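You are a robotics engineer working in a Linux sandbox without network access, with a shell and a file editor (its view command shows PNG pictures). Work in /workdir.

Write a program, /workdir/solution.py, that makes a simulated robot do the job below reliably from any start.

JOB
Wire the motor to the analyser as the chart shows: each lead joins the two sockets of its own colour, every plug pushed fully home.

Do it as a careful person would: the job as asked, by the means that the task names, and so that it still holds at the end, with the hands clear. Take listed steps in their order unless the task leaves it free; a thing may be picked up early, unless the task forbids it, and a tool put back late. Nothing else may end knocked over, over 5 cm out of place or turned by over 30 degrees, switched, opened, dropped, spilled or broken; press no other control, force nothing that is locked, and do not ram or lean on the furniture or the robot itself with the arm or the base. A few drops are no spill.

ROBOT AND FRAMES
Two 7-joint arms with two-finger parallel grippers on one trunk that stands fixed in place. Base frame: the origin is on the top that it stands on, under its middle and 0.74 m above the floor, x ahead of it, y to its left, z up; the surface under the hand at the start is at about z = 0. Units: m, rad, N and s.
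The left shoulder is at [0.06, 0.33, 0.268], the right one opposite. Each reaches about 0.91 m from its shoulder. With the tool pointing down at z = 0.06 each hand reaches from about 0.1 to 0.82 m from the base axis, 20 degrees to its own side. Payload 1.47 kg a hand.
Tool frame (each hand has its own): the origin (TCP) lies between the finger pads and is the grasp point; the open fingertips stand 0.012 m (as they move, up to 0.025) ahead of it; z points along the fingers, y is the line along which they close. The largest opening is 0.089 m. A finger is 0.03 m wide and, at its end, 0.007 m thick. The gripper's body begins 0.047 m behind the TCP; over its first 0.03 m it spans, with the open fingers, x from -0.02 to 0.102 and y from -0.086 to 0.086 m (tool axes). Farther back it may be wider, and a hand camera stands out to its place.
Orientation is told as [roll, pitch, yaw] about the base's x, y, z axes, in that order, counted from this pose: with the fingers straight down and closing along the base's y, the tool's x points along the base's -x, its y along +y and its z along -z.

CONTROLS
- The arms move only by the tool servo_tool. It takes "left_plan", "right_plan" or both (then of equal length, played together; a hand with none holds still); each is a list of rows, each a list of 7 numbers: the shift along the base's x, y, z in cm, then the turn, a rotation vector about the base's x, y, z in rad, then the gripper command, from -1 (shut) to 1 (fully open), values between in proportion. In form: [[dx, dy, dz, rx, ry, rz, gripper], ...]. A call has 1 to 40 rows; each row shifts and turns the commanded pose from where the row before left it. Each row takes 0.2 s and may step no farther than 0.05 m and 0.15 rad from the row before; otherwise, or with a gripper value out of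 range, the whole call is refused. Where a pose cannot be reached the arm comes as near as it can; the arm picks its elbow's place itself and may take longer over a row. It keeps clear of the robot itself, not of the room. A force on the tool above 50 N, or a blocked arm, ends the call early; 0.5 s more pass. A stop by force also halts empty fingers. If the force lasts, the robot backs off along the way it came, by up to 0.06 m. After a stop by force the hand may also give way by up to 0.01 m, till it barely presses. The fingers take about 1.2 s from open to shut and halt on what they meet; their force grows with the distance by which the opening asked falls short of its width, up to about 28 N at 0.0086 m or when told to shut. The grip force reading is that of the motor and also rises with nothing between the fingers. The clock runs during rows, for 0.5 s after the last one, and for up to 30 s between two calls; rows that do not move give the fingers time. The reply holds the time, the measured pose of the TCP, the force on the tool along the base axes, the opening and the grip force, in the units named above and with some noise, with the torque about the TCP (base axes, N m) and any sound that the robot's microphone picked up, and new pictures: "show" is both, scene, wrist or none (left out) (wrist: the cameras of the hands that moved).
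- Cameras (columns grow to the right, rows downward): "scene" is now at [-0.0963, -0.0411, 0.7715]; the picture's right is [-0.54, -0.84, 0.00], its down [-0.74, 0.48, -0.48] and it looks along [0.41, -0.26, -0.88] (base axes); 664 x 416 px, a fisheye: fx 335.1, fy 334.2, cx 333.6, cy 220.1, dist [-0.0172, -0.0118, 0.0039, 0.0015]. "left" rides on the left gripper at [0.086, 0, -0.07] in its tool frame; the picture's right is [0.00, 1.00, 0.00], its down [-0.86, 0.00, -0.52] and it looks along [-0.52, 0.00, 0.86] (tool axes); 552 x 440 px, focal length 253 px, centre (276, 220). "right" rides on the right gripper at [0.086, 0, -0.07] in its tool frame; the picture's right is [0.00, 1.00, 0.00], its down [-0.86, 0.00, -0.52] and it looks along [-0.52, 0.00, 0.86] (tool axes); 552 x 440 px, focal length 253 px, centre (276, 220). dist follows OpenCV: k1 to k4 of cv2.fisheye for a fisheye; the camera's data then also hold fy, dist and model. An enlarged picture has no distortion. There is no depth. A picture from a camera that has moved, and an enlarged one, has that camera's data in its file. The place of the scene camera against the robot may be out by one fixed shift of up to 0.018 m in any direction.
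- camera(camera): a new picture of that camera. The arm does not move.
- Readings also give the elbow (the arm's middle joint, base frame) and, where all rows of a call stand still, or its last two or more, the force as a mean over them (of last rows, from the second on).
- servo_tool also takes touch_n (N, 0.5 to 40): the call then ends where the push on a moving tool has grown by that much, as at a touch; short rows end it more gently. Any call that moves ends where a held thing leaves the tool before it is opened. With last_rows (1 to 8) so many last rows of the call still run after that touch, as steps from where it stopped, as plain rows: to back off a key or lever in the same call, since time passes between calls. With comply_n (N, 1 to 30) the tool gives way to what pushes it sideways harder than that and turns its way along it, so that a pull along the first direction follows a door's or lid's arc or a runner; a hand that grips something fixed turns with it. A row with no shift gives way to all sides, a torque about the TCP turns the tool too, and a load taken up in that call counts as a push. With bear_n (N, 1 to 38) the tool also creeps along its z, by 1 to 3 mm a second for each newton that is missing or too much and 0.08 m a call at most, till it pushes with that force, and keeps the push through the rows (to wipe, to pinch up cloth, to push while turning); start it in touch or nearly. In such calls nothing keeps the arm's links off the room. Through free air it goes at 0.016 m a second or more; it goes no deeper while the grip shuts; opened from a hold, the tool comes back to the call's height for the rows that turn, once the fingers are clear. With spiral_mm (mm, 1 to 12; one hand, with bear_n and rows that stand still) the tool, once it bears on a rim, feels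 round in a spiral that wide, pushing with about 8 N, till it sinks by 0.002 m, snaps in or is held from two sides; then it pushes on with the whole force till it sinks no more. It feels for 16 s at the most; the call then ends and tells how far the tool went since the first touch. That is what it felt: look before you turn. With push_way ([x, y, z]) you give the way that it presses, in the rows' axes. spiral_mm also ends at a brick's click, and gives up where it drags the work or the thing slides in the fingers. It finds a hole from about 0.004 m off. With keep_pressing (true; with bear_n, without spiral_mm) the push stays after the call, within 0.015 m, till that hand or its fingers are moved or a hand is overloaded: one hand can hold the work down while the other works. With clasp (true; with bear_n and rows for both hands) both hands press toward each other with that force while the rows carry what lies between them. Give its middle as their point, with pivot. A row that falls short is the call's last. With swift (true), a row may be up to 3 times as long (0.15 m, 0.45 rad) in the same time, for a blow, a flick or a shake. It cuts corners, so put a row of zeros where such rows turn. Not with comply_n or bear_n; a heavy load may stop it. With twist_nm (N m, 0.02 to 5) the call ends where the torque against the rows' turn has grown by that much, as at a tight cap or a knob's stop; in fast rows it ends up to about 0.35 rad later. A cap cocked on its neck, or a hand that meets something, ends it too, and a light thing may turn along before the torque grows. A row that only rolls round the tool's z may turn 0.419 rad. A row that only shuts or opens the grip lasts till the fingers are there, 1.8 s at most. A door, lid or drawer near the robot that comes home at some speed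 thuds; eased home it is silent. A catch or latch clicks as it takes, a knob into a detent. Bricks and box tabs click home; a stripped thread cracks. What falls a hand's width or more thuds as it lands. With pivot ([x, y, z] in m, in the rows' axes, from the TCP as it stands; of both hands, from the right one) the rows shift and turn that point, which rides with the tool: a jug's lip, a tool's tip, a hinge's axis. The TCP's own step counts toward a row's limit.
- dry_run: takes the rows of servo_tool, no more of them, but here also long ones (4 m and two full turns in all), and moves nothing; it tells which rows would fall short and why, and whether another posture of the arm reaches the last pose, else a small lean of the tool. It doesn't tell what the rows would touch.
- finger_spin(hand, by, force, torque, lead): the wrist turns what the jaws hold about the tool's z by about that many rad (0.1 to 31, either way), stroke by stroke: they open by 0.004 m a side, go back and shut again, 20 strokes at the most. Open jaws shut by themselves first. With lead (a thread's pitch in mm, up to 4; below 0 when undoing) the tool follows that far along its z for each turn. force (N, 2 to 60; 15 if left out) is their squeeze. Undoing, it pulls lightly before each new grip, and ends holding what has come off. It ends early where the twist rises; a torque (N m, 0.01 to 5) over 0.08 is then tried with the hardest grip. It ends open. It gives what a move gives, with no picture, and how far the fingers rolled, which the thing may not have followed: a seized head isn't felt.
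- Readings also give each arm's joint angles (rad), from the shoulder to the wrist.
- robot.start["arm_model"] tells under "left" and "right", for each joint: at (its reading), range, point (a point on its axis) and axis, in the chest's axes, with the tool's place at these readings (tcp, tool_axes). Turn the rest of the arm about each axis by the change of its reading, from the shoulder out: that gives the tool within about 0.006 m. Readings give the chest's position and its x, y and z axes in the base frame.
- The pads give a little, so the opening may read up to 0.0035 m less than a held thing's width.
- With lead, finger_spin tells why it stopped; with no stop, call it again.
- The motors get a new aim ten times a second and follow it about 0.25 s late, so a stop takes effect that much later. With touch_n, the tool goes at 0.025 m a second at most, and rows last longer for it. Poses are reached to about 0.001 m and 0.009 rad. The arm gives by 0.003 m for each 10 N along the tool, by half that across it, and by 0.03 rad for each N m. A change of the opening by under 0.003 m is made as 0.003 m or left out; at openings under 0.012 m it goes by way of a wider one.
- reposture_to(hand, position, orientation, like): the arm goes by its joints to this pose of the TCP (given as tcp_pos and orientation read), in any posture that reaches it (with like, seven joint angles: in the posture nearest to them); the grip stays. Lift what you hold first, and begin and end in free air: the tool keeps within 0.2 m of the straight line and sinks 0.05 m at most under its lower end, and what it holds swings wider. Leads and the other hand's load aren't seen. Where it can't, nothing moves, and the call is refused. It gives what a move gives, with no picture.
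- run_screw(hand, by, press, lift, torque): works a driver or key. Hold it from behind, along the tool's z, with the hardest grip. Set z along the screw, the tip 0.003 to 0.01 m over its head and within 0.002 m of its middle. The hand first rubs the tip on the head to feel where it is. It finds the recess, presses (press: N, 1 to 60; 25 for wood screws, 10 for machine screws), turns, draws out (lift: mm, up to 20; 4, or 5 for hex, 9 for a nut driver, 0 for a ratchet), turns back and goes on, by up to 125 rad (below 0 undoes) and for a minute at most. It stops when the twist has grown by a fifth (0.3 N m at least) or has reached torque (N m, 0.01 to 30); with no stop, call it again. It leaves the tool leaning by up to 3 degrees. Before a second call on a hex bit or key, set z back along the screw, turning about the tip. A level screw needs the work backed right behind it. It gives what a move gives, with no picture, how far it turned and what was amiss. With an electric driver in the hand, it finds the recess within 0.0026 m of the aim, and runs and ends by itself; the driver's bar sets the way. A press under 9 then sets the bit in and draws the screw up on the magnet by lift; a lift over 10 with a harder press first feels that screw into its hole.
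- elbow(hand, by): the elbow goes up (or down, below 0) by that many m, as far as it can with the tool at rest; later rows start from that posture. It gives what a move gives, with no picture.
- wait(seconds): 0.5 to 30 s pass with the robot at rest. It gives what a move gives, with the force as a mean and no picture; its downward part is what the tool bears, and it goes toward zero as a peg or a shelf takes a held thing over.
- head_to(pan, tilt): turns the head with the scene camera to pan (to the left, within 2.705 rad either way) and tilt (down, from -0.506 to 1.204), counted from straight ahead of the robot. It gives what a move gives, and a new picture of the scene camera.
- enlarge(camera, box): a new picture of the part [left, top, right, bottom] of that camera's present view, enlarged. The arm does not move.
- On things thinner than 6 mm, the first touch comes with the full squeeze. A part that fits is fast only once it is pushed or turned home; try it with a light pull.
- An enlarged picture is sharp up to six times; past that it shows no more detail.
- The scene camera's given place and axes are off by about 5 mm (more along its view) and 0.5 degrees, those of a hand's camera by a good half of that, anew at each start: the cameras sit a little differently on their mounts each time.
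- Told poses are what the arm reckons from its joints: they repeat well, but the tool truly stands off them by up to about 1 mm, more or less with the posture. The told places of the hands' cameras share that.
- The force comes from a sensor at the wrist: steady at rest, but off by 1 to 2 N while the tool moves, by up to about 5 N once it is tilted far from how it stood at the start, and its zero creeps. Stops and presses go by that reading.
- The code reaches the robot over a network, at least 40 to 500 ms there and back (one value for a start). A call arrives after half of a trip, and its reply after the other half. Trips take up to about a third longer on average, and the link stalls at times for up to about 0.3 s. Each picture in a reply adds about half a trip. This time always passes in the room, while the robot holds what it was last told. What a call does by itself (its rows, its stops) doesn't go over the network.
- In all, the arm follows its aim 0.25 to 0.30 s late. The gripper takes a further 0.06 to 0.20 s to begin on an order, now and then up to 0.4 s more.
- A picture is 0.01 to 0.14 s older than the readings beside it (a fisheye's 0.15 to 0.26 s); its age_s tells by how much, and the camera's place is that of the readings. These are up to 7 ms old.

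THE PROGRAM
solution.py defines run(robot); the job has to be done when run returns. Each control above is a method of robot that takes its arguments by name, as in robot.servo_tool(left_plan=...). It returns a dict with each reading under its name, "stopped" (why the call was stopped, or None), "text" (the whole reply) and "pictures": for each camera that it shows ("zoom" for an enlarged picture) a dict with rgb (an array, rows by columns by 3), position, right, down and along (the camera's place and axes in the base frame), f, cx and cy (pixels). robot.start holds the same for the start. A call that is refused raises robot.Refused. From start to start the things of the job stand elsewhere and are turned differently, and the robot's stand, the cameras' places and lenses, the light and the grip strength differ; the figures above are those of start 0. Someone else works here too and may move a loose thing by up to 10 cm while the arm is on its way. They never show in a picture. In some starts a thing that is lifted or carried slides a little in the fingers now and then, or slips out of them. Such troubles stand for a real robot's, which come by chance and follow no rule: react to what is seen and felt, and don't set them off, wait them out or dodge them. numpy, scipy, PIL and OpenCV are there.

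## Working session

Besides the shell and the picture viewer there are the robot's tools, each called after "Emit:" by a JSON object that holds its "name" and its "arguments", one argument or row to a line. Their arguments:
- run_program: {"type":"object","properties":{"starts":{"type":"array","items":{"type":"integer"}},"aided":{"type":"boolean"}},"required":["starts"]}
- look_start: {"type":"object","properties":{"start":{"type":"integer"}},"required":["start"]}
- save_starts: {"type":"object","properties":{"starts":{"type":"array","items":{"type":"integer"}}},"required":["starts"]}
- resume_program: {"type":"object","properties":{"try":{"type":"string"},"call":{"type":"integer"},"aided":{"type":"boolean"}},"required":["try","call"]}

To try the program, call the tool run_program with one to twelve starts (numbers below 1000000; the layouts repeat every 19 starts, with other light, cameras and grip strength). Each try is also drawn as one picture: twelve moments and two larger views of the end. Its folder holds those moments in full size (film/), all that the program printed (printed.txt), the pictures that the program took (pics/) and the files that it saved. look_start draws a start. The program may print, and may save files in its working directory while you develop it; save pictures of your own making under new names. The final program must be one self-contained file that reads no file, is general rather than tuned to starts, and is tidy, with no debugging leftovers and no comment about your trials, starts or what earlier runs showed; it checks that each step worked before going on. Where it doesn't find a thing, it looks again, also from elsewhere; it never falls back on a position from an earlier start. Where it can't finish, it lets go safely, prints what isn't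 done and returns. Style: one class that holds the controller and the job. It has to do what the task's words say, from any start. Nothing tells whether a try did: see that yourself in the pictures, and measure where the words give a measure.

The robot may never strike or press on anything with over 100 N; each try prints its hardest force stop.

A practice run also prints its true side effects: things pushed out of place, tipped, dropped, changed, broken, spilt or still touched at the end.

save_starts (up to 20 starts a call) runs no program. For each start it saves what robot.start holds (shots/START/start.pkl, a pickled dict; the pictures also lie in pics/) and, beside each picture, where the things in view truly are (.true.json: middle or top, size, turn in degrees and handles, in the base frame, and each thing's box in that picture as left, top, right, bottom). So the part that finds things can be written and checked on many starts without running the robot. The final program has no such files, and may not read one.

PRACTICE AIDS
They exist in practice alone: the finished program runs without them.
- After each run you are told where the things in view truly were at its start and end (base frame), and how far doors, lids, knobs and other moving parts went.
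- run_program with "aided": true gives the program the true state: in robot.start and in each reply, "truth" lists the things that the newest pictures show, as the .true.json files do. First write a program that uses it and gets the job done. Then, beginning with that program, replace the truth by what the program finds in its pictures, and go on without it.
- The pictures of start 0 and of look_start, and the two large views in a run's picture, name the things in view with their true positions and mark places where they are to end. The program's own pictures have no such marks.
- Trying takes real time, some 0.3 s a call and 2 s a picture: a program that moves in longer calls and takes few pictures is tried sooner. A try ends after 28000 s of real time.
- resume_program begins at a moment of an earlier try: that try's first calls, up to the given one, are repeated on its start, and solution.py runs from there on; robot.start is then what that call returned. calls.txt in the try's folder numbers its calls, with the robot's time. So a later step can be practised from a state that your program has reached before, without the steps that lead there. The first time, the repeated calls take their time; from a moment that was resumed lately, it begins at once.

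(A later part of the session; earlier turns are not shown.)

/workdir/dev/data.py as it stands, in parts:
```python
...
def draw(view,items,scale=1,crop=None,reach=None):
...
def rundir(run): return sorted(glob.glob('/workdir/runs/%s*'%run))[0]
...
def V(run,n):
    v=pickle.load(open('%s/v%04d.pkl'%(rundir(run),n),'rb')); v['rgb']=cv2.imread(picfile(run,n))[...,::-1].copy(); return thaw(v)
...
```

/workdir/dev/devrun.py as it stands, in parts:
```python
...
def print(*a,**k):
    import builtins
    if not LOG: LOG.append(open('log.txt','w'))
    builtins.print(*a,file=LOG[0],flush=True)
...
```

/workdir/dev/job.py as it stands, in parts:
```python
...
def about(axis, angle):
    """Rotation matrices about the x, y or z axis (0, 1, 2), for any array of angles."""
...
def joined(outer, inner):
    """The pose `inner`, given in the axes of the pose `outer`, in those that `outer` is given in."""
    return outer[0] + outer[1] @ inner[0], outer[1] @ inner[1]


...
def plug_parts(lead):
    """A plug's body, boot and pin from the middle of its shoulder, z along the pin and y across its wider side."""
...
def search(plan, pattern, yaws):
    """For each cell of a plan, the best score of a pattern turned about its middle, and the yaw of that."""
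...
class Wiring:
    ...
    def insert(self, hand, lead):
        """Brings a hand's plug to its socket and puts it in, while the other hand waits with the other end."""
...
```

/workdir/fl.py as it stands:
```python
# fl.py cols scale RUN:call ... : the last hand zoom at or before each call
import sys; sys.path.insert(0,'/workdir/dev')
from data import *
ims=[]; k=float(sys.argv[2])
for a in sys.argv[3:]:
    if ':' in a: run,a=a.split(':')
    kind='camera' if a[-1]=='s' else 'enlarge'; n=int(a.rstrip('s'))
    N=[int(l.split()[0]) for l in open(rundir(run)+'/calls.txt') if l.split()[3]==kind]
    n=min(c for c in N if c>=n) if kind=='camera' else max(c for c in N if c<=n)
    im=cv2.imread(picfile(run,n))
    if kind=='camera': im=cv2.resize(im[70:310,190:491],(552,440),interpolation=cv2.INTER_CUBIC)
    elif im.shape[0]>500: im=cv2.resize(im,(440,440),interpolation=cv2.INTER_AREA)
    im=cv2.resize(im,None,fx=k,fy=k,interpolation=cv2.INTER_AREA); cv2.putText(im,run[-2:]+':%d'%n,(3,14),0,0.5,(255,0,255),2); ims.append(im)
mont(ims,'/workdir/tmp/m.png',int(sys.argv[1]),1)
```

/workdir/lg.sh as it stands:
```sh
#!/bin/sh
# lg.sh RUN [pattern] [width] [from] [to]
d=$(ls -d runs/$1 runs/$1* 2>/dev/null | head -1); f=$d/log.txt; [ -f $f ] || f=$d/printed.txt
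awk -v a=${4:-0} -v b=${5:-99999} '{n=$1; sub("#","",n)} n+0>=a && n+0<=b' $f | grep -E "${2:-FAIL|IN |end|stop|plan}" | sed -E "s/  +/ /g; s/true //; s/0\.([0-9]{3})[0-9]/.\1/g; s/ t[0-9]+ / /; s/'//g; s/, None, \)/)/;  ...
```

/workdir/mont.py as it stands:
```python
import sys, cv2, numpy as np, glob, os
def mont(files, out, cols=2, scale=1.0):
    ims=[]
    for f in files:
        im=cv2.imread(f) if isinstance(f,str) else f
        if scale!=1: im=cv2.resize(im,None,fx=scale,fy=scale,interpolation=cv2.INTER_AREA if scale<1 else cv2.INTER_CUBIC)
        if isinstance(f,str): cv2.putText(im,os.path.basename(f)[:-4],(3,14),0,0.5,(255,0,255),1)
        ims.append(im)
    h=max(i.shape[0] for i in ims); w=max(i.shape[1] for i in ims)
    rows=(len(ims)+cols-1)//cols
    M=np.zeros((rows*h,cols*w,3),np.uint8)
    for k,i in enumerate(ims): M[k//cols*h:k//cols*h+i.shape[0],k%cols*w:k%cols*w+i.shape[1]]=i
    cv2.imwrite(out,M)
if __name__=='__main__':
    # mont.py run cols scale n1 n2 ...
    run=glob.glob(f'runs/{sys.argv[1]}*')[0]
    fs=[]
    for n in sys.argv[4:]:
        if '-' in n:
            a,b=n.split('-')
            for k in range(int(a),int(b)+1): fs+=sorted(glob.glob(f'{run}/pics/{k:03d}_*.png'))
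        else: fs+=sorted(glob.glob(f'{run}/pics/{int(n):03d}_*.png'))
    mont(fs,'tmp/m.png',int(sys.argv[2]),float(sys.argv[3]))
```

View /workdir/runs/048_start62/film.png

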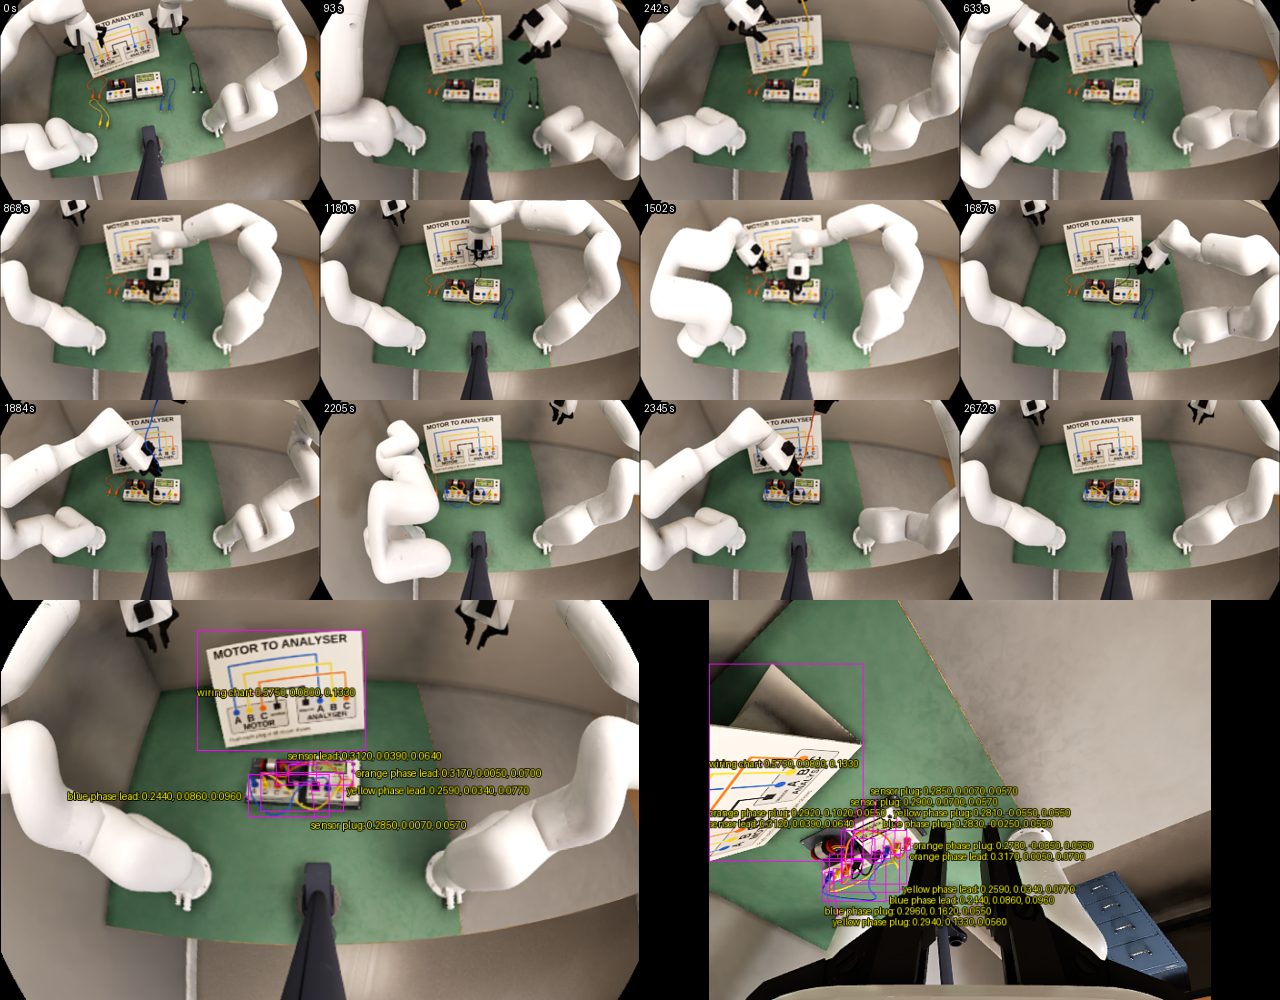

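```bash
cd /workdir; ./lg.sh 048_start59 "CAUGHT|close|look|peck|press|FAIL|IN " 190 280 580; echo; ./lg.sh 048_start62 "CAUGHT|close|look|peck|press|FAIL|IN " 190 300 645
```

```text
#298 close [ 0. -0. 0.] [0.62] flat0.01 | err [0.4 0.4 0.7] yaw-68 tilt61
#303 CAUGHT right w.017 [-11.8 0.0 31.1] b34.6 | err [-0.6 -0.1 0.5] yaw-74 tilt87
#322 look [-11.8 1.2 32.7] b33.8 err [-0. -1.4 0.6] yaw9 tilt83 z14.1 way [27.8 1. ] blind [1.2 1.5] [0.34 0.47 0.75 0.8 0.54]
#333 peck [-0.2 0. -0.9]
#334 look [-11.9 1.6 33.3] b33.3 err [ 0.2 -2.1 1.3] yaw10 tilt82 z0.8 way [11.8 0. ] blind [11.9 0.3] [0.31 0.48 0.78 0.81 0.65]
#344 peck [ 0.5 -0.2 0.2]
#345 look [-12.1 1.5 33.6] b33.7 err [ 0.2 -1.2 1.1] yaw10 tilt82 z0.6 way [-0.8 0.4] blind [-0.3 0.6] [0.31 0.48 0.77 0.65 0.53]
#356 peck [ 2.1 0.2 -2.2]
#362 press 13 False z0 84.7 0.0,-1,6 0.0:-1,0,8 0.0,-0,10 -0.1:-2,-1,13 -0.1:-1,-1,15 0.2,1,3
#363 look [-12.1 1.6 33.7] b33.3 err [ 0.1 -1.8 0.8] yaw10 tilt83 z-1.7 way [-8.8 0.1] blind [-2.1 0.4] [0.31 0.51 0.8 0.64 0.04]
#372 peck [0.7 0.1 0.3]
#373 look [-12.1 1.4 33.9] b32.7 err [-0.9 -1.2 1.1] yaw10 tilt83 z0.6 way [ 1.7 -0.1] blind [2.1 0.2] [0.31 0.5 0.78 0.59 0.65]
#383 peck [ 0.2 0.2 -1.6]
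#389 press 13 False z0 85.4 0.0,-1,3 -0.6:-0,-2,8 -0.7:-1,0,8 -0.7:-1,-2,11 -0.8:-1,-2,16 -0.1,2,2
#390 look [-12.2 1.2 33.9] b32.2 err [-0.3 -1.8 1.2] yaw10 tilt83 z-1.3 way [-7. 0.2] blind [-1.3 0.5] [0.31 0.51 0.8 0.63 0.06]
#400 peck [-0.1 0.3 0.3]
#401 look [-12.0 1.2 34.7] b31.0 err [-0.7 -1.3 0.8] yaw10 tilt83 z0.3 way [ 3.9 -0.3] blind [4.6 0. ] [0.39 0.52 0.79 0.6 0.62]
#411 peck [-1. 0.2 -2.1]
#417 press 13 False z0 84.9 0.0:-1,-0,3 -0.2:-2,-1,6 -0.3:-3,-2,11 -0.3:-2,-1,13 -0.3:-3,-2,16 0.4,2,2
#418 look [-12.1 1.4 34.6] b30.5 err [-1.3 -2. -0. ] yaw10 tilt82 z-1.5 way [-6.5 0.4] blind [-0.6 0.6] [0.33 0.53 0.81 0.67 0.09]
#427 peck [ 0.1 -0.2 0.2]
#428 look [-12.0 1.4 34.8] b29.9 err [-1.3 -2. 0.8] yaw10 tilt82 z0.4 way [4.5 0. ] blind [5.7 0.5] [0.34 0.5 0.8 0.6 0.66]
#437 peck [ 1.4 0.6 -1.3]
#443 press 13 False z0 85.6 0.0,0,3 -0.8:-0,-0,5 -1.0:-1,-1,8 -1.0:-0,-0,10 -1.0:-2,-0,13 -0.9,1,3
#444 look [-12.0 1.5 34.7] b29.7 err [-1.6 -1.7 0.4] yaw10 tilt82 z-2.0 way [-7.7 -0.2] blind [0. 0.3] [0.31 0.5 0.82 0.64 0.06]
#451 peck [-0.2 -0.2 -0.2]
#451 FAIL the black plug does not find its socket [advance, insert, enter]
#468 look [-11.1 -0.9 29.3] b35.9 err [-1.8 0.5 -0.5] yaw10 tilt90 z17.0 way [33. 0.9] blind [-0.2 -0.6] [0.5 0.54 0.89 0.9 0.71]
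#475 peck [ 0.5 0.1 -2.1]
#476 look [-11.2 -0.6 29.6] b36.0 err [-0.9 -0.1 -0.7] yaw9 tilt90 z-0.2 way [ 8.9 -0.2] blind [ 8.8 -1.5] [0.37 0.49 0.79 0.8 0.59]
#488 peck [-0.4 0. -2.4]
#495 press 13 False z0 79.9 0.0:-1,0,6 -0.2:-1,1,8 -1.0:-1,1,8 -1.3:-2,-0,10 -1.9:-2,0,12 -2.4:-1,1,14 -1.9,-2,0
#503 press 18 True z0 77.9 0.0:-0,0,6 0.0:-1,1,9 0.0:-0,2,11 -0.1:-1,0,13 -0.5:-1,1,14 -4.4,-0,9 -4.4,-3,-1
#504 IN (black, motor) | err [-0.8 -1.1 -0.5] yaw9 tilt90
#517 look [-12.0 1.5 34.9] b29.5 err [-1.1 -1.8 -0.2] yaw9 tilt86 z15.3 way [24.2 -0.1] blind [-0.1 0. ] [0.33 0.41 0.65 0.94 0.74]
#527 peck [ 0.1 -1.1 -1.9]
#528 look [-11.8 1.7 34.9] b28.5 err [-1.5 -2.1 -0.2] yaw10 tilt87 z0.3 way [10.8 0.9] blind [12. 1.4] [0.42 0.55 0.68 0.85 0.73]
#538 peck [ 0.2 -0.2 -2.3]
#545 press 13 False z0 85.7 0.0:-1,-0,6 -0.1:-0,0,7 -1.2:-0,-1,8 -1.3:-1,-0,10 -1.8:-1,-1,12 -2.2:-2,-1,15 -2.1,2,-0
#554 press 18 True z0 83.6 0.0,0,2 0.0:-1,-0,6 0.0:-1,0,10 -0.1:-1,-2,13 -0.5:-2,-1,15 -0.8:-2,-2,18 -4.4:-1,-1,11 -4.3,3,-0
#555 IN (black, analyser) | err [-1.3 -0.8 -0.5] yaw10 tilt87

#341 close [0. 0. 0.] [0.74] flat0.00 | err [-0.8 1.2 -0.1] yaw57 tilt70
#346 CAUGHT left w.017 [-11.1 0.0 30.1] b34.8 | err [-0.1 0.8 -0.1] yaw74 tilt90
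#365 look [-11.3 0.0 29.6] b35.2 err [ 0.7 -0.5 0.7] yaw-5 tilt89 z16.2 way [30.2 -0.2] blind [-0.7 -1.1] [0.38 0.46 0.9 0.95 0.73]
#376 peck [-0.4 0.5 -1.6]
#377 look [-11.4 0.2 29.5] b35.5 err [ 0.5 -0.6 -0.1] yaw-5 tilt89 z0.4 way [10.8 -0.1] blind [ 9.4 -1. ] [0.29 0.47 0.9 0.95 0.72]
#386 peck [ 0. -0.3 -1.7]
#393 press 13 False z0 81.0 0.0:-2,0,6 -0.4:-1,1,8 -1.6:-0,0,8 -2.1:-1,1,10 -2.3:-2,-0,12 -2.7:-2,-0,14 -2.4,-3,0
#400 press 18 True z0 78.6 0.0,-1,3 0.0:-0,1,9 -0.1:-1,1,11 -0.3:-2,2,14 -3.8:-1,-1,8 -3.8,-1,-0
#401 IN (black, motor) | err [ 0. -1.5 -0.5] yaw-5 tilt89
#414 look [-11.0 1.8 31.9] b34.6 err [-0.4 -2.5 -1.2] yaw-4 tilt82 z14.3 way [27.6 2.2] blind [-0.7 2.8] [0.4 0.27 0.75 0.96 0.73]
#424 peck [-0.4 -0.7 -3.1]
#425 look [-11.1 2.2 30.5] b34.6 err [ 0.1 -2.1 1.2] yaw-5 tilt81 z0.7 way [10.1 1.2] blind [8.6 2.1] [0.21 0.39 0.7 0.78 0.72]
#435 peck [ 0.1 -0.5 -0.2]
#436 look [-11.1 1.9 30.6] b34.4 err [-0.7 -2.9 1. ] yaw-5 tilt81 z0.5 way [-0.1 0.2] blind [-1.5 1.1] [0.28 0.46 0.72 0.76 0.07]
#446 peck [ 0.3 0.7 -0. ]
#447 look [-11.1 2.1 30.8] b34.5 err [-0.7 -2.3 1. ] yaw-5 tilt81 z0.5 way [-1.9 -0.5] blind [-3.4 0.3] [0.24 0.41 0.71 0.74 0.08]
#457 peck [ 0.7 0.1 -0.1]
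#458 look [-11.1 2.0 30.5] b34.7 err [-0.2 -2.4 1.1] yaw-5 tilt81 z0.6 way [ 0.2 -0.4] blind [-1. 0.7] [0.26 0.42 0.73 0.77 0.1 ]
#468 peck [-0. 0.7 -0. ]
#469 look [-11.1 1.9 30.5] b34.9 err [-0.2 -2.2 1.2] yaw-5 tilt81 z0.7 way [-2.5 -0.4] blind [-4. 0.2] [0.24 0.4 0.69 0.62 0.09]
#479 peck [-0.1 0. -2.2]
#485 press 13 False z0 82.1 0.0:-1,-1,4 -0.5:-2,-0,7 -0.5:-3,-2,9 -0.6:-2,-2,10 -0.6:-3,-2,15 0.3,1,2
#486 look [-10.9 2.1 30.5] b33.9 err [-0.2 -2. 0.5] yaw-5 tilt82 z-1.0 way [-0.5 0.6] blind [2.2 1.4] [0.3 0.39 0.74 0.77 0.1 ]
#496 peck [-0.1 0.3 -0.1]
#497 look [-11.0 2.4 30.8] b33.9 err [ 0.1 -2.9 1. ] yaw-5 tilt82 z0.5 way [-4.9 -0.3] blind [-6.1 0.7] [0.22 0.37 0.67 0.51 0.09]
#505 peck [ 0.3 -0.2 -2.1]
#511 press 13 False z0 82.2 0.0:-1,-0,3 -0.2:-1,-2,8 -0.4:-1,-1,9 -0.4:-2,-1,13 -0.5:-2,-2,15 0.1,2,2
#512 look [-10.8 2.3 30.7] b33.0 err [-0.1 -2. 0.3] yaw-5 tilt82 z-1.2 way [-0.2 0.6] blind [2.4 1.4] [0.33 0.41 0.74 0.77 0.08]
#521 peck [-0.2 0.1 -0.2]
#522 look [-10.8 2.0 30.6] b33.3 err [-0.5 -2.5 1.2] yaw-5 tilt82 z0.7 way [-1.7 -0.4] blind [-3.2 0.5] [0.21 0.37 0.73 0.75 0.08]
#532 peck [-0. 0.4 -0.2]
#532 FAIL the black plug does not find its socket [advance, insert, enter]
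#542 look [-10.8 2.0 30.6] b33.6 err [ 0. -2.7 0.4] yaw-4 tilt81 z14.9 way [28. -0.3] blind [-0.1 -0.2] [0.25 0.38 0.72 0.79 0.56]
#550 peck [ 0.1 -0. -1.7]
#551 look [-10.7 2.3 30.6] b33.6 err [-0.5 -2.3 1.2] yaw-5 tilt81 z0.7 way [10. 0.1] blind [8.3 1.2] [0.34 0.53 0.67 0.55 0.71]
#560 peck [-0.3 -0.1 -0.2]
#561 look [-10.7 2.3 30.7] b33.4 err [ 0.1 -3.1 1. ] yaw-5 tilt81 z0.5 way [-0. 0.] blind [-1.2 1.2] [0.32 0.51 0.71 0.55 0.08]
#569 peck [ 0.1 -0.2 -0.2]
#570 look [-10.7 2.4 30.4] b33.4 err [-0.1 -2.4 1.3] yaw-5 tilt81 z0.8 way [-1.5 0.4] blind [-3.1 1.4] [0.29 0.47 0.72 0.55 0.08]
#577 peck [-0.8 -0.7 -0.4]
#578 look [-10.7 2.2 30.5] b33.5 err [-0.2 -2.4 1. ] yaw-5 tilt81 z0.5 way [1. 0.6] blind [0. 1.6] [0.32 0.51 0.73 0.55 0.11]
#588 peck [-1. -0.3 -0.3]
#589 look [-10.7 1.9 30.6] b33.7 err [-0.6 -2.1 1. ] yaw-5 tilt78 z0.5 way [-2.5 0.3] blind [-3.6 1. ] [0.33 0.53 0.69 0.38 0.07]
#596 peck [ 0. 0.1 -0.5]
#597 look [-10.7 1.8 30.4] b33.7 err [-0. -2.2 0.9] yaw-5 tilt78 z0.4 way [ 1.5 -0.1] blind [0.8 0.5] [0.31 0.51 0.74 0.59 0.11]
#604 peck [ 0.4 -0.1 -0.2]
#605 look [-10.7 2.3 30.4] b33.7 err [-0.1 -2.3 1.2] yaw-5 tilt78 z0.7 way [-4.9 0.3] blind [-6.2 1. ] [0.32 0.51 0.71 0.4 0.07]
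#616 peck [-0.6 -0.1 -2.4]
#622 press 13 False z0 81.9 0.0:-2,-1,6 -0.1:-1,-2,8 -0.1:-1,-0,10 -0.1:-2,-1,12 -0.2:-3,-2,15 0.0,2,3
#623 look [-10.5 2.2 30.7] b32.5 err [-0.3 -2.5 0.8] yaw-5 tilt79 z-1.7 way [-0.3 0.1] blind [3.6 0.9] [0.43 0.5 0.74 0.61 0.21]
#632 peck [ 0.4 -0.5 0.1]
#633 look [-10.4 1.9 31.1] b32.6 err [-0.5 -2. 1. ] yaw-5 tilt79 z0.5 way [-1.7 0.2] blind [-3.3 0.9] [0.34 0.54 0.71 0.43 0.08]
#643 peck [-0.2 0. -0.3]
#643 FAIL the black plug does not find its socket [advance, insert, enter]
```

```bash
cd /workdir; python3 fl.py 3 0.8 048_start59:303 322 334 363 048_start62:414 425 486 589 048_start62:377
```

```text
(no output)
```

View /workdir/tmp/m.png

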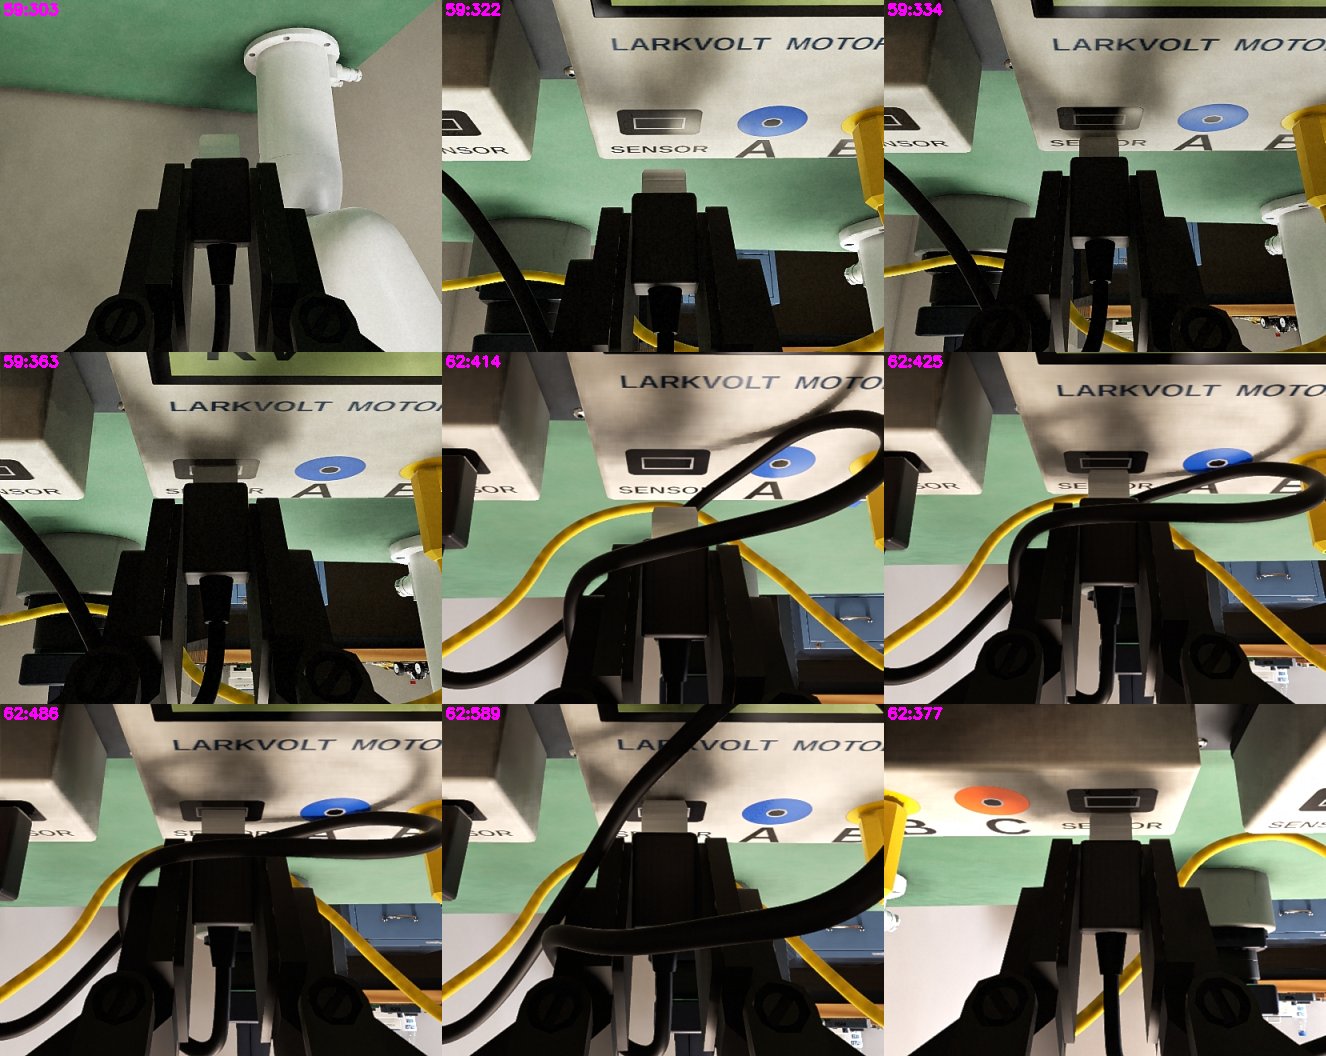

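```bash
cd /workdir; cat > tmp/t49.py <<'E'
import re,glob
for f in sorted(glob.glob('runs/04[0-9]*/log.txt')):
    L=open(f).read().split('\n'); seq=[]
    for l in L:
        m=re.search(r'^#(\d+) t\d+ look \[(.*?)\] b([\d.-]+) +err \[(.*?)\] true yaw(-?\d+) tilt(\d+)',l)
        if m: seq.append((int(m[1]),float(m[3]),int(m[6])))
        m=re.search(r"IN \('(\w+)', '(\w+)'\)",l)
        if (m or 'FAIL' in l) and seq:
            print(f[5:16],seq[0][0],(m[1][:3]+' '+m[2][:3]) if m else 'FAIL '+l.split('FAIL')[1][4:30],'n%d'%len(seq),'b %.0f>%.0f'%(seq[0][1],seq[-1][1]),'tilt %d>%d'%(90-seq[0][2],90-seq[-1][2])); seq=[]
E
python3 tmp/t49.py | column -c 200
```

```text
bash: column: command not found
```

```bash
cd /workdir; python3 tmp/t49.py | sed 's/_start/s/' | paste - - 
```

```text
042s41 695 FAIL  the orange plug does not  n5 b 47>46 tilt 1>2	043s41 703 ora mot n4 b 35>35 tilt 1>1
043s41 780 ora ana n2 b 37>37 tilt 0>1	047s57 183 blu ana n2 b 37>37 tilt 1>1
047s57 233 blu mot n2 b 38>38 tilt 1>1	047s57 425 bla mot n2 b 19>19 tilt 2>1
047s57 475 bla ana n5 b 38>36 tilt 2>2	047s57 642 ora ana n2 b 37>37 tilt 1>2
047s57 692 ora mot n2 b 36>36 tilt 0>0	047s57 830 yel ana n2 b 36>36 tilt 0>1
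047s57 881 FAIL  the yellow socket of the  n1 b 35>35 tilt 0>0	047s57 901 FAIL  the yellow socket of the  n1 b 35>35 tilt 0>0
047s57 1009 FAIL  the yellow socket of the  n1 b 35>35 tilt 1>1	047s57 1038 yel ana n4 b 36>36 tilt 1>0
047s57 1117 FAIL  the yellow socket of the  n1 b 35>35 tilt 0>0	047s57 1212 FAIL  the yellow socket of the  n1 b 35>35 tilt 3>3
047s59 114 yel ana n2 b 35>35 tilt 0>0	047s59 164 yel mot n2 b 34>34 tilt 1>0
047s59 306 ora ana n2 b 35>35 tilt 1>0	047s59 354 ora mot n2 b 35>36 tilt 1>0
047s59 530 bla ana n2 b 30>30 tilt 1>1	047s59 579 bla mot n2 b 39>39 tilt 2>1
047s59 716 FAIL  the blue socket of the an n1 b 35>35 tilt 1>1	047s59 744 blu mot n3 b 36>37 tilt 2>2
047s59 802 FAIL  the blue socket of the an n1 b 35>35 tilt 1>1	047s59 905 FAIL  the blue socket of the an n1 b 36>36 tilt 1>1
047s59 934 blu mot n2 b 35>35 tilt 2>2	047s59 989 FAIL  the blue socket of the an n1 b 36>36 tilt 2>2
047s59 1083 FAIL  the blue socket of the an n1 b 36>36 tilt 1>1	047s59 1109 blu mot n2 b 35>35 tilt 1>1
047s59 1157 FAIL  the blue socket of the an n1 b 36>36 tilt 1>1	047s61 114 FAIL  the yellow socket of the  n1 b 36>36 tilt 1>1
047s61 159 FAIL  the yellow socket of the  n1 b 36>36 tilt 1>1	047s61 234 FAIL  the yellow socket of the  n1 b 37>37 tilt 2>2
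047s61 327 FAIL  the yellow socket of the  n1 b 35>35 tilt 3>3	047s62 140 yel mot n2 b 36>36 tilt 1>1
047s62 185 yel ana n2 b 36>36 tilt 1>1	047s62 350 bla mot n2 b 36>37 tilt 1>0
047s62 398 bla ana n2 b 38>39 tilt 1>2	047s62 536 FAIL  the blue socket of the an n1 b 36>36 tilt 1>1
047s62 564 blu mot n2 b 36>36 tilt 1>1	047s62 613 FAIL  the blue socket of the an n1 b 36>36 tilt 1>1
047s62 713 FAIL  the blue socket of the an n1 b 36>36 tilt 1>1	047s62 741 blu mot n2 b 35>35 tilt 1>0
047s62 792 FAIL  the blue socket of the an n1 b 36>36 tilt 0>0	047s62 883 FAIL  the blue socket of the an n1 b 35>35 tilt 2>2
047s62 908 blu mot n2 b 34>34 tilt 3>2	047s62 971 FAIL  the blue socket of the an n1 b 35>35 tilt 1>1
048s57 114 yel ana n2 b 36>36 tilt 0>1	048s57 164 yel mot n2 b 35>35 tilt 1>0
048s57 332 blu ana n2 b 35>36 tilt 0>0	048s57 384 blu mot n2 b 36>36 tilt 1>1
048s57 523 bla ana n2 b 35>36 tilt 1>2	048s57 572 bla mot n6 b 34>35 tilt 6>7
048s57 766 ora mot n2 b 35>36 tilt 0>1	048s57 819 ora ana n2 b 35>36 tilt 4>4
048s59 114 yel ana n2 b 35>35 tilt 0>1	048s59 166 yel mot n2 b 36>36 tilt 3>3
048s59 322 FAIL  the black plug does not f n10 b 34>30 tilt 7>8	048s59 468 bla mot n2 b 36>36 tilt 0>0
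048s59 517 bla ana n2 b 30>28 tilt 4>3	048s59 657 ora mot n2 b 35>36 tilt 2>1
048s59 706 ora ana n2 b 36>36 tilt 3>2	048s59 889 blu ana n2 b 35>36 tilt 1>1
048s59 941 blu mot n2 b 36>36 tilt 9>8	048s61 114 yel ana n2 b 36>36 tilt 1>1
048s61 165 yel mot n2 b 36>36 tilt 1>1	048s61 372 bla ana n2 b 36>36 tilt 3>2
048s61 429 bla mot n2 b 36>37 tilt 0>1	048s61 608 blu mot n2 b 35>35 tilt 1>0
048s61 658 blu ana n2 b 35>35 tilt 1>1	048s61 798 ora mot n2 b 36>36 tilt 1>0
048s61 850 ora ana n2 b 35>36 tilt 1>0	048s62 150 yel mot n2 b 35>35 tilt 2>1
048s62 197 yel ana n2 b 36>36 tilt 1>1	048s62 365 bla mot n2 b 35>36 tilt 1>1
048s62 414 FAIL  the black plug does not f n10 b 35>33 tilt 8>8	048s62 542 FAIL  the black plug does not f n10 b 34>33 tilt 9>11
048s62 739 FAIL  the black plug does not f n10 b 35>34 tilt 11>8	048s62 885 bla mot n2 b 35>36 tilt 2>2
048s62 936 bla ana n3 b 33>32 tilt 6>6	048s62 1101 blu ana n2 b 35>36 tilt 1>0
048s62 1151 blu mot n2 b 35>35 tilt 1>0	048s62 1340 ora ana n2 b 34>34 tilt 2>1
048s62 1389 ora mot n4 b 35>36 tilt 9>9	
```

```bash
cd /workdir; for r in 047_start57 047_start59 048_start57 048_start59 048_start62; do echo $r; ./lg.sh $r "hanging|close|CAUGHT" 150 | sed -E 's/\| err//; s/yaw-?[0-9]+ //; s/flat0.0[01]//' | awk '{ if ($2=="hanging") printf "\n%s %s", $1, substr($0,index($0,"tilt"),7); else if ($2=="close") printf " close %s", substr($0,index($0,"close")+6); else printf " ||%s", substr($0,index($0,"CAUGHT")+6)}' | grep close | cut -c1-190; done
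```

```text
047_start57
#47 tilt5 t close [ 0.2 -0.5 -0.8] [0.51]   [-3.1 -1.8 0.1] tilt85 || left w.012 [-11.4 0.0 31.3] b35.1  [-1.6 -2.2 -1.3] tilt90
#104 tilt36  close [-0.8 -0.3 0.6] [0.65]   [-4.1 -2.7 0.8] tilt54 || left w.013 [-12.3 0.0 31.3] b37.1  [-2.5 -3.4 -0.5] tilt89
#153 tilt29  close [0.6 0.2 1. ] [0.78]   [ 2.1 -0.4 -0.9] tilt61 || right w.012 [-11.4 0.0 30.9] b35.7  [ 0. -0.2 -1.4] tilt90
#308 tilt19  close [0.3 4.1 1.3] [0.38] flat0.40  [-4.2 -1.3 -4.1] tilt72
#353 tilt30  close [0.5 0.2 0.6] [0.71]   [ 1.8 0.8 -1.5] tilt60 || right w.017 [-12.5 0.0 30.4] b36.6  [ 0.1 0.5 -2.1] tilt90
#393 tilt44  close [ 0.3 -3.7 1.3] [0.67]   [-3.5 -5.2 0.4] tilt47 || left w.016 [-7.6 0.0 33.9] b20.3  [-2.4 -3.9 -1.6] tilt73
#575 tilt4 t close [0.7 0.2 0. ] [0.9]   [-2.4 -2.3 -0.6] tilt87 || left w.013 [-10.8 0.0 30.7] b36.1  [-2. -2.2 -0.5] tilt89
#612 tilt19  close [-0.4 1.1 0.6] [0.67]   [ 1.6 0.3 -0.5] tilt71 || right w.012 [-12.7 0.0 30.0] b36.5  [ 0. 0.4 -0.6] tilt89
#763 tilt18  close [ 0.8 0.7 -0.4] [0.55]   [-2.2 -0.8 0.3] tilt73 || left w.012 [-11.2 0.0 30.9] b35.3  [-1.3 -0.8 0.8] tilt89
#800 tilt31  close [-0.8 1.5 -1. ] [0.49]   [ 1.6 -1.2 -1.3] tilt60 || right w.012 [-11.1 0.0 31.0] b35.6  [ 0.9 -1.1 -0.2] tilt90
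#978 tilt49  close [ 0.8 1.1 -0.8] [0.37]   [-2.7 0.4 -0.5] tilt42 || left w.012 [-10.7 0.0 31.8] b34.8  [-1.2 -1.9 -0.6] tilt89
#1178 tilt31  close [ 0.3 -1.6 -0. ] [0.31] flat0.20  [-2. -1.9 -0.1] tilt60 || left w.013 [-14.4 0.0 31.0] b34.4  [-1. -1.5 0.1] tilt90
047_start59
#47 tilt5 t close [ 0.4 0. -0.5] [0.85]   [-1.1 1.5 -0.6] tilt85 || left w.012 [-11.3 0.0 31.0] b35.4  [-0.6 1.5 -0.8] tilt89
#84 tilt18  close [-1.6 -0.9 -0. ] [0.88]   [-1.2 -1.4 0.2] tilt73 || right w.012 [-10.6 0.0 31.1] b35.3  [ 0.3 -1. 1.1] tilt89
#239 tilt9 t close [ 0.8 0.3 -0.2] [0.91]   [-1.2 1. -0.6] tilt81 || left w.013 [-11.7 0.0 31.2] b35.8  [-1.2 -0.1 -0.6] tilt90
#276 tilt18  close [-1.3 -0.8 0.3] [0.88]   [-1.7 -1.1 0.1] tilt72 || right w.012 [-10.9 0.0 30.2] b35.2  [ 0.3 -0.1 2.4] tilt90
#440 tilt21  close [0.8 1.4 1.4] [0.71]   [-2. 0.2 -1.4] tilt68 || left w.017 [-11.7 0.0 29.9] b37.8  [-1.1 -0.4 -1.2] tilt89
#494 tilt20  close [-0.9 -2.4 0.6] [0.77]   [-0.7 -2.2 1. ] tilt69 || right w.016 [-10.1 0.0 32.0] b29.3  [-0.8 0.7 1.3] tilt83
#650 tilt3 t close [ 0.3 -0.2 -0.3] [0.84]   [-1.8 0.9 -1. ] tilt87 || left w.012 [-11.6 0.0 30.9] b36.2  [-0.8 -0.3 -1.4] tilt90
#687 tilt21  close [-1.8 -0.7 -0. ] [0.81]   [-2.4 -0.9 0.1] tilt70 || right w.013 [-11.4 0.0 30.6] b34.7  [-0.2 -0.4 0.9] tilt89
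#876 tilt39  close [-1.5 -0.3 -1.1] [0.68]   [-1.6 -1.4 0.7] tilt51 || right w.013 [-11.1 0.0 31.1] b35.4  [0.3 0.3 1.9] tilt89
#1052 tilt46  close [-1.5 -1. -1.5] [0.67]   [-1.2 -2. 0.4] tilt45 || right w.013 [-11.9 0.0 30.9] b35.9  [-0.7 0.2 0.8] tilt89
048_start57
#47 tilt5 t close [ 0. -0. 0.] [0.48]   [-2.2 -0.6 0.8] tilt85 || left w.013 [-11.5 0.0 30.6] b34.9  [-1.5 -1.4 1.4] tilt90
#84 tilt19  close [ 0. -0. 0.] [0.52]   [ 1.4 -1.1 -1.2] tilt71 || right w.013 [-11.7 0.0 31.2] b35.1  [ 0.5 -2. -1.8] tilt90
#251 tilt24  close [0. 0. 0.] [0.48]   [-3.5 -1.6 -1. ] tilt66 || left w.013 [-10.9 0.0 30.5] b35.2  [-2.1 -3.6 -0.7] tilt89
#301 tilt30  close [0. 0. 0.] [0.63]   [ 2.2 -1.5 -2.3] tilt60 || right w.013 [-10.9 0.0 30.5] b34.7  [ 1. -3. -2.2] tilt90
#456 tilt19  close [ 0. -0. 0.] [0.73]   [-3.7 -1.6 -0.2] tilt70 || left w.016 [-10.6 0.0 31.5] b34.7  [-1.6 -2.5 -1.6] tilt89
#493 tilt27  close [0. 0. 0.] [0.7]   [ 1.7 -1.9 0.1] tilt64 || right w.017 [-10.2 0.0 30.4] b35.1  [ 0.2 -1.9 -0.2] tilt89
#698 tilt3 t close [ 0. -0. 0.] [0.87]   [ 1.9 -2. -1.8] tilt87 || right w.012 [-11.2 0.0 30.6] b34.7  [ 0.8 -2. -1.7] tilt89
#735 tilt28  close [ 0. -0. 0.] [0.76]   [-2.5 -1.1 0.6] tilt63 || left w.013 [-10.9 0.0 31.1] b35.1  [-0.8 -2.1 -0.4] tilt89
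048_start59
#47 tilt5 t close [0. 0. 0.] [0.87]   [-2. 1.5 0.5] tilt85 || left w.013 [-10.8 0.0 31.2] b35.1  [-0.7 1.8 0.4] tilt90
#84 tilt17  close [ 0. -0. 0.] [0.86]   [-0.2 0.2 0.3] tilt73 || right w.012 [-11.6 0.0 31.5] b34.9  [ 0.4 -0.5 0.3] tilt90
#242 tilt5 t close [ 0. -0. 0.] [0.72]   [-1.7 -0.6 -1.5] tilt85 || left w.016 [-10.9 0.0 31.1] b35.2  [-1.3 -1.1 -1.6] tilt89
#292 tilt30  close [ 0. -0. 0.] [0.62]   [0.4 0.4 0.7] tilt61 || right w.017 [-11.8 0.0 31.1] b34.6  [-0.6 -0.1 0.5] tilt87
#591 tilt2 t close [0. 0. 0.] [0.87]   [-0. 0.3 1. ] tilt87 || right w.013 [-11.3 0.0 31.1] b34.8  [-0.4 0.1 1. ] tilt89
#628 tilt17  close [-0. 0. 0.] [0.91]   [-2.3 0.8 -0.3] tilt72 || left w.012 [-11.1 0.0 30.2] b34.9  [-1.1 -0.3 0.1] tilt89
#777 tilt3 t close [-0. -0. 0.] [0.64]   [-2.3 0.8 -1.3] tilt87 || left w.012 [-10.9 0.0 31.1] b34.9  [-0.6 0.8 -0.5] tilt90
#860 tilt19  close [-0. 0. 0.] [0.65]   [-0.1 0.6 0.3] tilt72 || right w.013 [-11.1 0.0 30.7] b35.1  [-0.3 1. 0.6] tilt90
048_start62
#68 tilt20  close [ 0. 0. -0.] [0.57]   [-0.3 -1.5 0.7] tilt70 || right w.013 [-11.2 0.0 30.7] b35.0  [ 0.4 -1.4 -0.4] tilt89
#120 tilt30  close [-0. -0. 0.] [0.51]   [-0.4 2.2 0.2] tilt59 || left w.013 [-10.9 0.0 31.8] b34.9  [ 0.4 1.2 -0.2] tilt88
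#285 tilt4 t close [-0. 0. 0.] [0.73]   [-0.8 -0.2 -0.9] tilt86 || right w.016 [-10.9 0.0 30.7] b34.8  [ 0. -0.3 -0.2] tilt89
#335 tilt21  close [0. 0. 0.] [0.74]   [-0.8 1.2 -0.1] tilt70 || left w.017 [-11.1 0.0 30.1] b34.8  [-0.1 0.8 -0.1] tilt90
#709 tilt67  close [0. 0. 0.] [0.74]   [-0.6 -0.5 -0.6] tilt23 || right w.017 [-10.8 0.0 30.0] b35.0  [ 1.3 -4.8 5.5] tilt80
#1027 tilt6 t close [ 0. -0. -0.] [0.73]   [-0.5 1.9 -0.2] tilt84 || left w.013 [-10.8 0.0 30.9] b35.0  [ 0.7 1.5 -0.3] tilt89
#1073 tilt21  close [-0. -0. 0.] [0.8]   [-1.5 0.5 -0.3] tilt69 || right w.013 [-11.4 0.0 31.3] b34.8  [-0.8 0.4 0. ] tilt89
#1225 tilt4 t close [0. 0. 0.] [0.19] flat0.20  [ -8.1 18.5 -14.2] tilt87
#1269 tilt27  close [ 0. -0. 0.] [0.81]   [ 0.3 1.6 -0.1] tilt64 || left w.013 [-11.0 0.0 31.6] b34.8  [ 0.4 1.5 -0.6] tilt90
#1309 tilt56  close [0. 0. 0.] [0.9]   [-0.7 -1.6 -0. ] tilt34 || right w.012 [-11.3 0.0 31.6] b35.1  [ 0.8 -0.6 1.2] tilt88
```

```bash
cd /workdir; cat dev/data.py; sed -n 1,40p tmp/t44.py
```

```text
import sys,pickle,json,time,types,glob,os; sys.path[:0]=['/workdir/dev','/workdir']
from job import *
import job
from mont import mont
np.set_printoptions(precision=4,suppress=True,linewidth=200)
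def W(s=0): return Wiring(types.SimpleNamespace(Refused=KeyError,start=pickle.load(open(f'/workdir/shots/{s%19}/start.pkl','rb'))))
def truth(s): return json.load(open(f'/workdir/shots/{s%19}/pics/000_scene.true.json'))['things']
def load(f,cam='scene'):
    p=json.load(open(f[:-4]+'.json')); p={k:(np.array(v) if isinstance(v,list) else v) for k,v in p.items()}
    p['rgb']=cv2.imread(f)[...,::-1].copy()
    v=dict(p,camera=cam,axes=np.column_stack([p['right'],p['down'],p['along']]),image=np.float32(p['rgb'])/255,mount=np.eye(3))
    if cam!='scene':
        c,s=np.cos(0.5435),np.sin(0.5435)
        v['mount']=v['axes']@np.array([[0,1,0],[-c,0,-s],[-s,0,c]]); v['tcp']=v['position']-v['mount']@CAMERA_PLACE; v['width']=0.03
    return v
def thaw(v): return dict(v,image=levelled(v['rgb']))
def draw(view,items,scale=1,crop=None,reach=None):
    im=cv2.resize(view['rgb'][...,::-1],None,fx=scale,fy=scale,interpolation=cv2.INTER_CUBIC); allp=[]
    for parts,pose in items:
        pts,n,k=outline(view,parts,pose); uv=project(view,pts@pose[1].T+pose[0])*scale; allp.append(uv)
        for u in uv:
            if np.abs(u).max()<1e4: cv2.circle(im,(int(u[0]),int(u[1])),1,(255,0,255),-1)
        if reach:
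            _,_,f,st,_=edges(view,parts,pose,reach)
            for u,a in zip(f*scale,st):
                if a>0.3: cv2.circle(im,(int(u[0]),int(u[1])),1,(255,255,0),-1)
    if crop:
        c=np.vstack(allp).mean(0); im=cv2.getRectSubPix(im,(crop,crop),(float(c[0]),float(c[1])))
    return im
def why(w,hand,q,floor=0.0):
    "name of the tightest constraint for one posture"
    b=w.balls(hand,q); mv=BALL_LINK>=2; c=b[mv]; r=(BALL_RADIUS+BALL_MARGIN)[mv]; L=BALL_LINK[mv]; out={}
    names=['post']*3+['wall']*(len(w.room)-4)+['chart']+['rig']*3+['plug']*18
    for n,bx in zip(names,w.obstacles()):
        g=box_gap(c,[bx])-r; out['%s%d'%(n,L[g.argmin()])]=min(g.min(),out.get('%s%d'%(n,L[g.argmin()]),1))
    o=HANDS[hand=='left']; ob=w.balls(o,w.joints(o)); out['arm']=(np.linalg.norm(c[:,None]-ob,axis=-1)-BALL_RADIUS-0.02-r[:,None]).min()
    g=c[:,2]-r; out['table%d'%L[g.argmin()]]=g.min()
    i,j=SELF_PAIRS; out['self']=(np.linalg.norm(b[i]-b[j],axis=-1)-BALL_RADIUS[i]-BALL_RADIUS[j]-0.01).min()
    lo,hi=w.limits[hand].T; e=np.minimum(q-lo,hi-q); out['q%d'%(e.argmin()+1)]=0.15*(e.min()-0.04)
    k=min(out,key=out.get); return k,out[k]
def whyway(w,hand,q,poses):
    worst=(why(w,hand,q),0); S=steps(poses,0.035,0.2)
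    for n,(p,R) in enumerate(S):
        a=w.follow(hand,q,p,R); c=why(w,hand,a); sm=0.2*(0.55-np.abs(a-q).max()); q=a
        if sm<c[1]: c=('jump',sm)
        if c[1]<worst[0][1]: worst=(c,(n+1)/len(S))
        if c[1]<-0.03: break
    return '%s:%.0f@%.1f'%(worst[0][0],worst[0][1]*1000,worst[1])
def rundir(run): return sorted(glob.glob('/workdir/runs/%s*'%run))[0]
def picfile(run,n):
    d=rundir(run); calls=[int(l.split()[0]) for l in open(d+'/calls.txt') if l.split()[3] in('head_to','camera','enlarge')]
    fs=[f for f in sorted(glob.glob(d+'/pics/*.png'),key=lambda f:int(os.path.basename(f).split('_')[0])) if '/000_' not in f]
    return dict(zip(calls[::-1],fs[::-1]))[n]
def V(run,n):
    v=pickle.load(open('%s/v%04d.pkl'%(rundir(run),n),'rb')); v['rgb']=cv2.imread(picfile(run,n))[...,::-1].copy(); return thaw(v)
def S(run,n):
    st,now=pickle.load(open('%s/s%04d.pkl'%(rundir(run),n),'rb')); w=Wiring.__new__(Wiring); w.__dict__.update(st); w.now=now; w.bench=None; return w
import sys; sys.path.insert(0,'/workdir/dev')
from data import *
def cases(runs):
    for run in runs:
        d=rundir(run); ss=sorted(int(f[-8:-4]) for f in glob.glob(d+'/s*.pkl'))
        L=[l.split() for l in open(d+'/log.txt')]
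        for l in L:
            if len(l)>3 and (l[2]=='look' or (l[2]=='FAIL' and 'look_at_socket' in ' '.join(l))):
                n=int(l[0][1:]); w=S(run,max(s for s in ss if s<=n)); v=V(run,n)
                p=joined((v['tcp'],v['mount']),good_hold())[0]
                sock=min(w.sockets,key=lambda s:np.linalg.norm((w.socket_pose(s)[0]-p)[:2]))
                yield run,n,w,v,sock
def look(w,v,sock,marks,reach=ROUGH):
    rig=w.rig
    moved=lambda x: nudged(rig,np.r_[x[:3],0,0,x[3]])
    x,sh=fit(lambda x:[(v,some,moved(x)) for some in marks],[0.005,0.005,0.002,0.02],reach)
    return moved(x),sh
if __name__=='__main__':
    out=[]
    for run,n,w,v,sock in cases(['047_start57','047_start59','047_start61','047_start62','037_start41','037_start38']):
        rig,sh=look(w,v,sock,(rig_parts(),[socket_mark(w.sockets[sock],sock[0]=="black")]))
        uv=project(v,w.socket_pose(sock,rig)[0]); out.append((run,n,sock,sh,uv))
    pickle.dump(out,open(sys.argv[1],'wb')); a=np.array([o[3] for o in out]); print(len(a),np.percentile(a,[0,5,10,25,50,90],axis=0).T.round(2))
    print([(o[0][-2:],o[1],o[2][0][0],np.round(o[3],2).tolist()) for o in out if o[3][1]<0.3])
```

```bash
cd /workdir; cat > tmp/t50.py <<'E'
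import sys; sys.path.insert(0,'/workdir/dev')
from data import *
import re
def looks(run):
    for l in open(rundir(run)+'/log.txt'):
        m=re.search(r'^#(\d+) t\d+ look \[(.*?)\] b([\d.-]+) +err \[(.*?)\] true yaw(-?\d+) tilt(\d+)',l)
        if m:
            R=about(1,np.radians(float(m[3]))); yield int(m[1]),(R@np.array(m[2].split(),float)/1000,R),90-int(m[6])
if __name__=='__main__':
    ims=[]
    for run,ns in (('048_start59',(334,345,373)),('048_start62',(425,436,469,551,377,936))):
        for n,held,t in looks(run):
            if n in ns:
                v=V(run,n); P=joined((v['tcp'],v['mount']),held)
                im=draw(v,[(plug_parts('black'),P)],2,crop=440); cv2.putText(im,'%d t%d'%(n,t),(3,14),0,0.5,(255,0,255),2); ims.append(im)
    mont(ims,'tmp/m.png',3,1)
E
python3 tmp/t50.py
```

```text
(no output)
```

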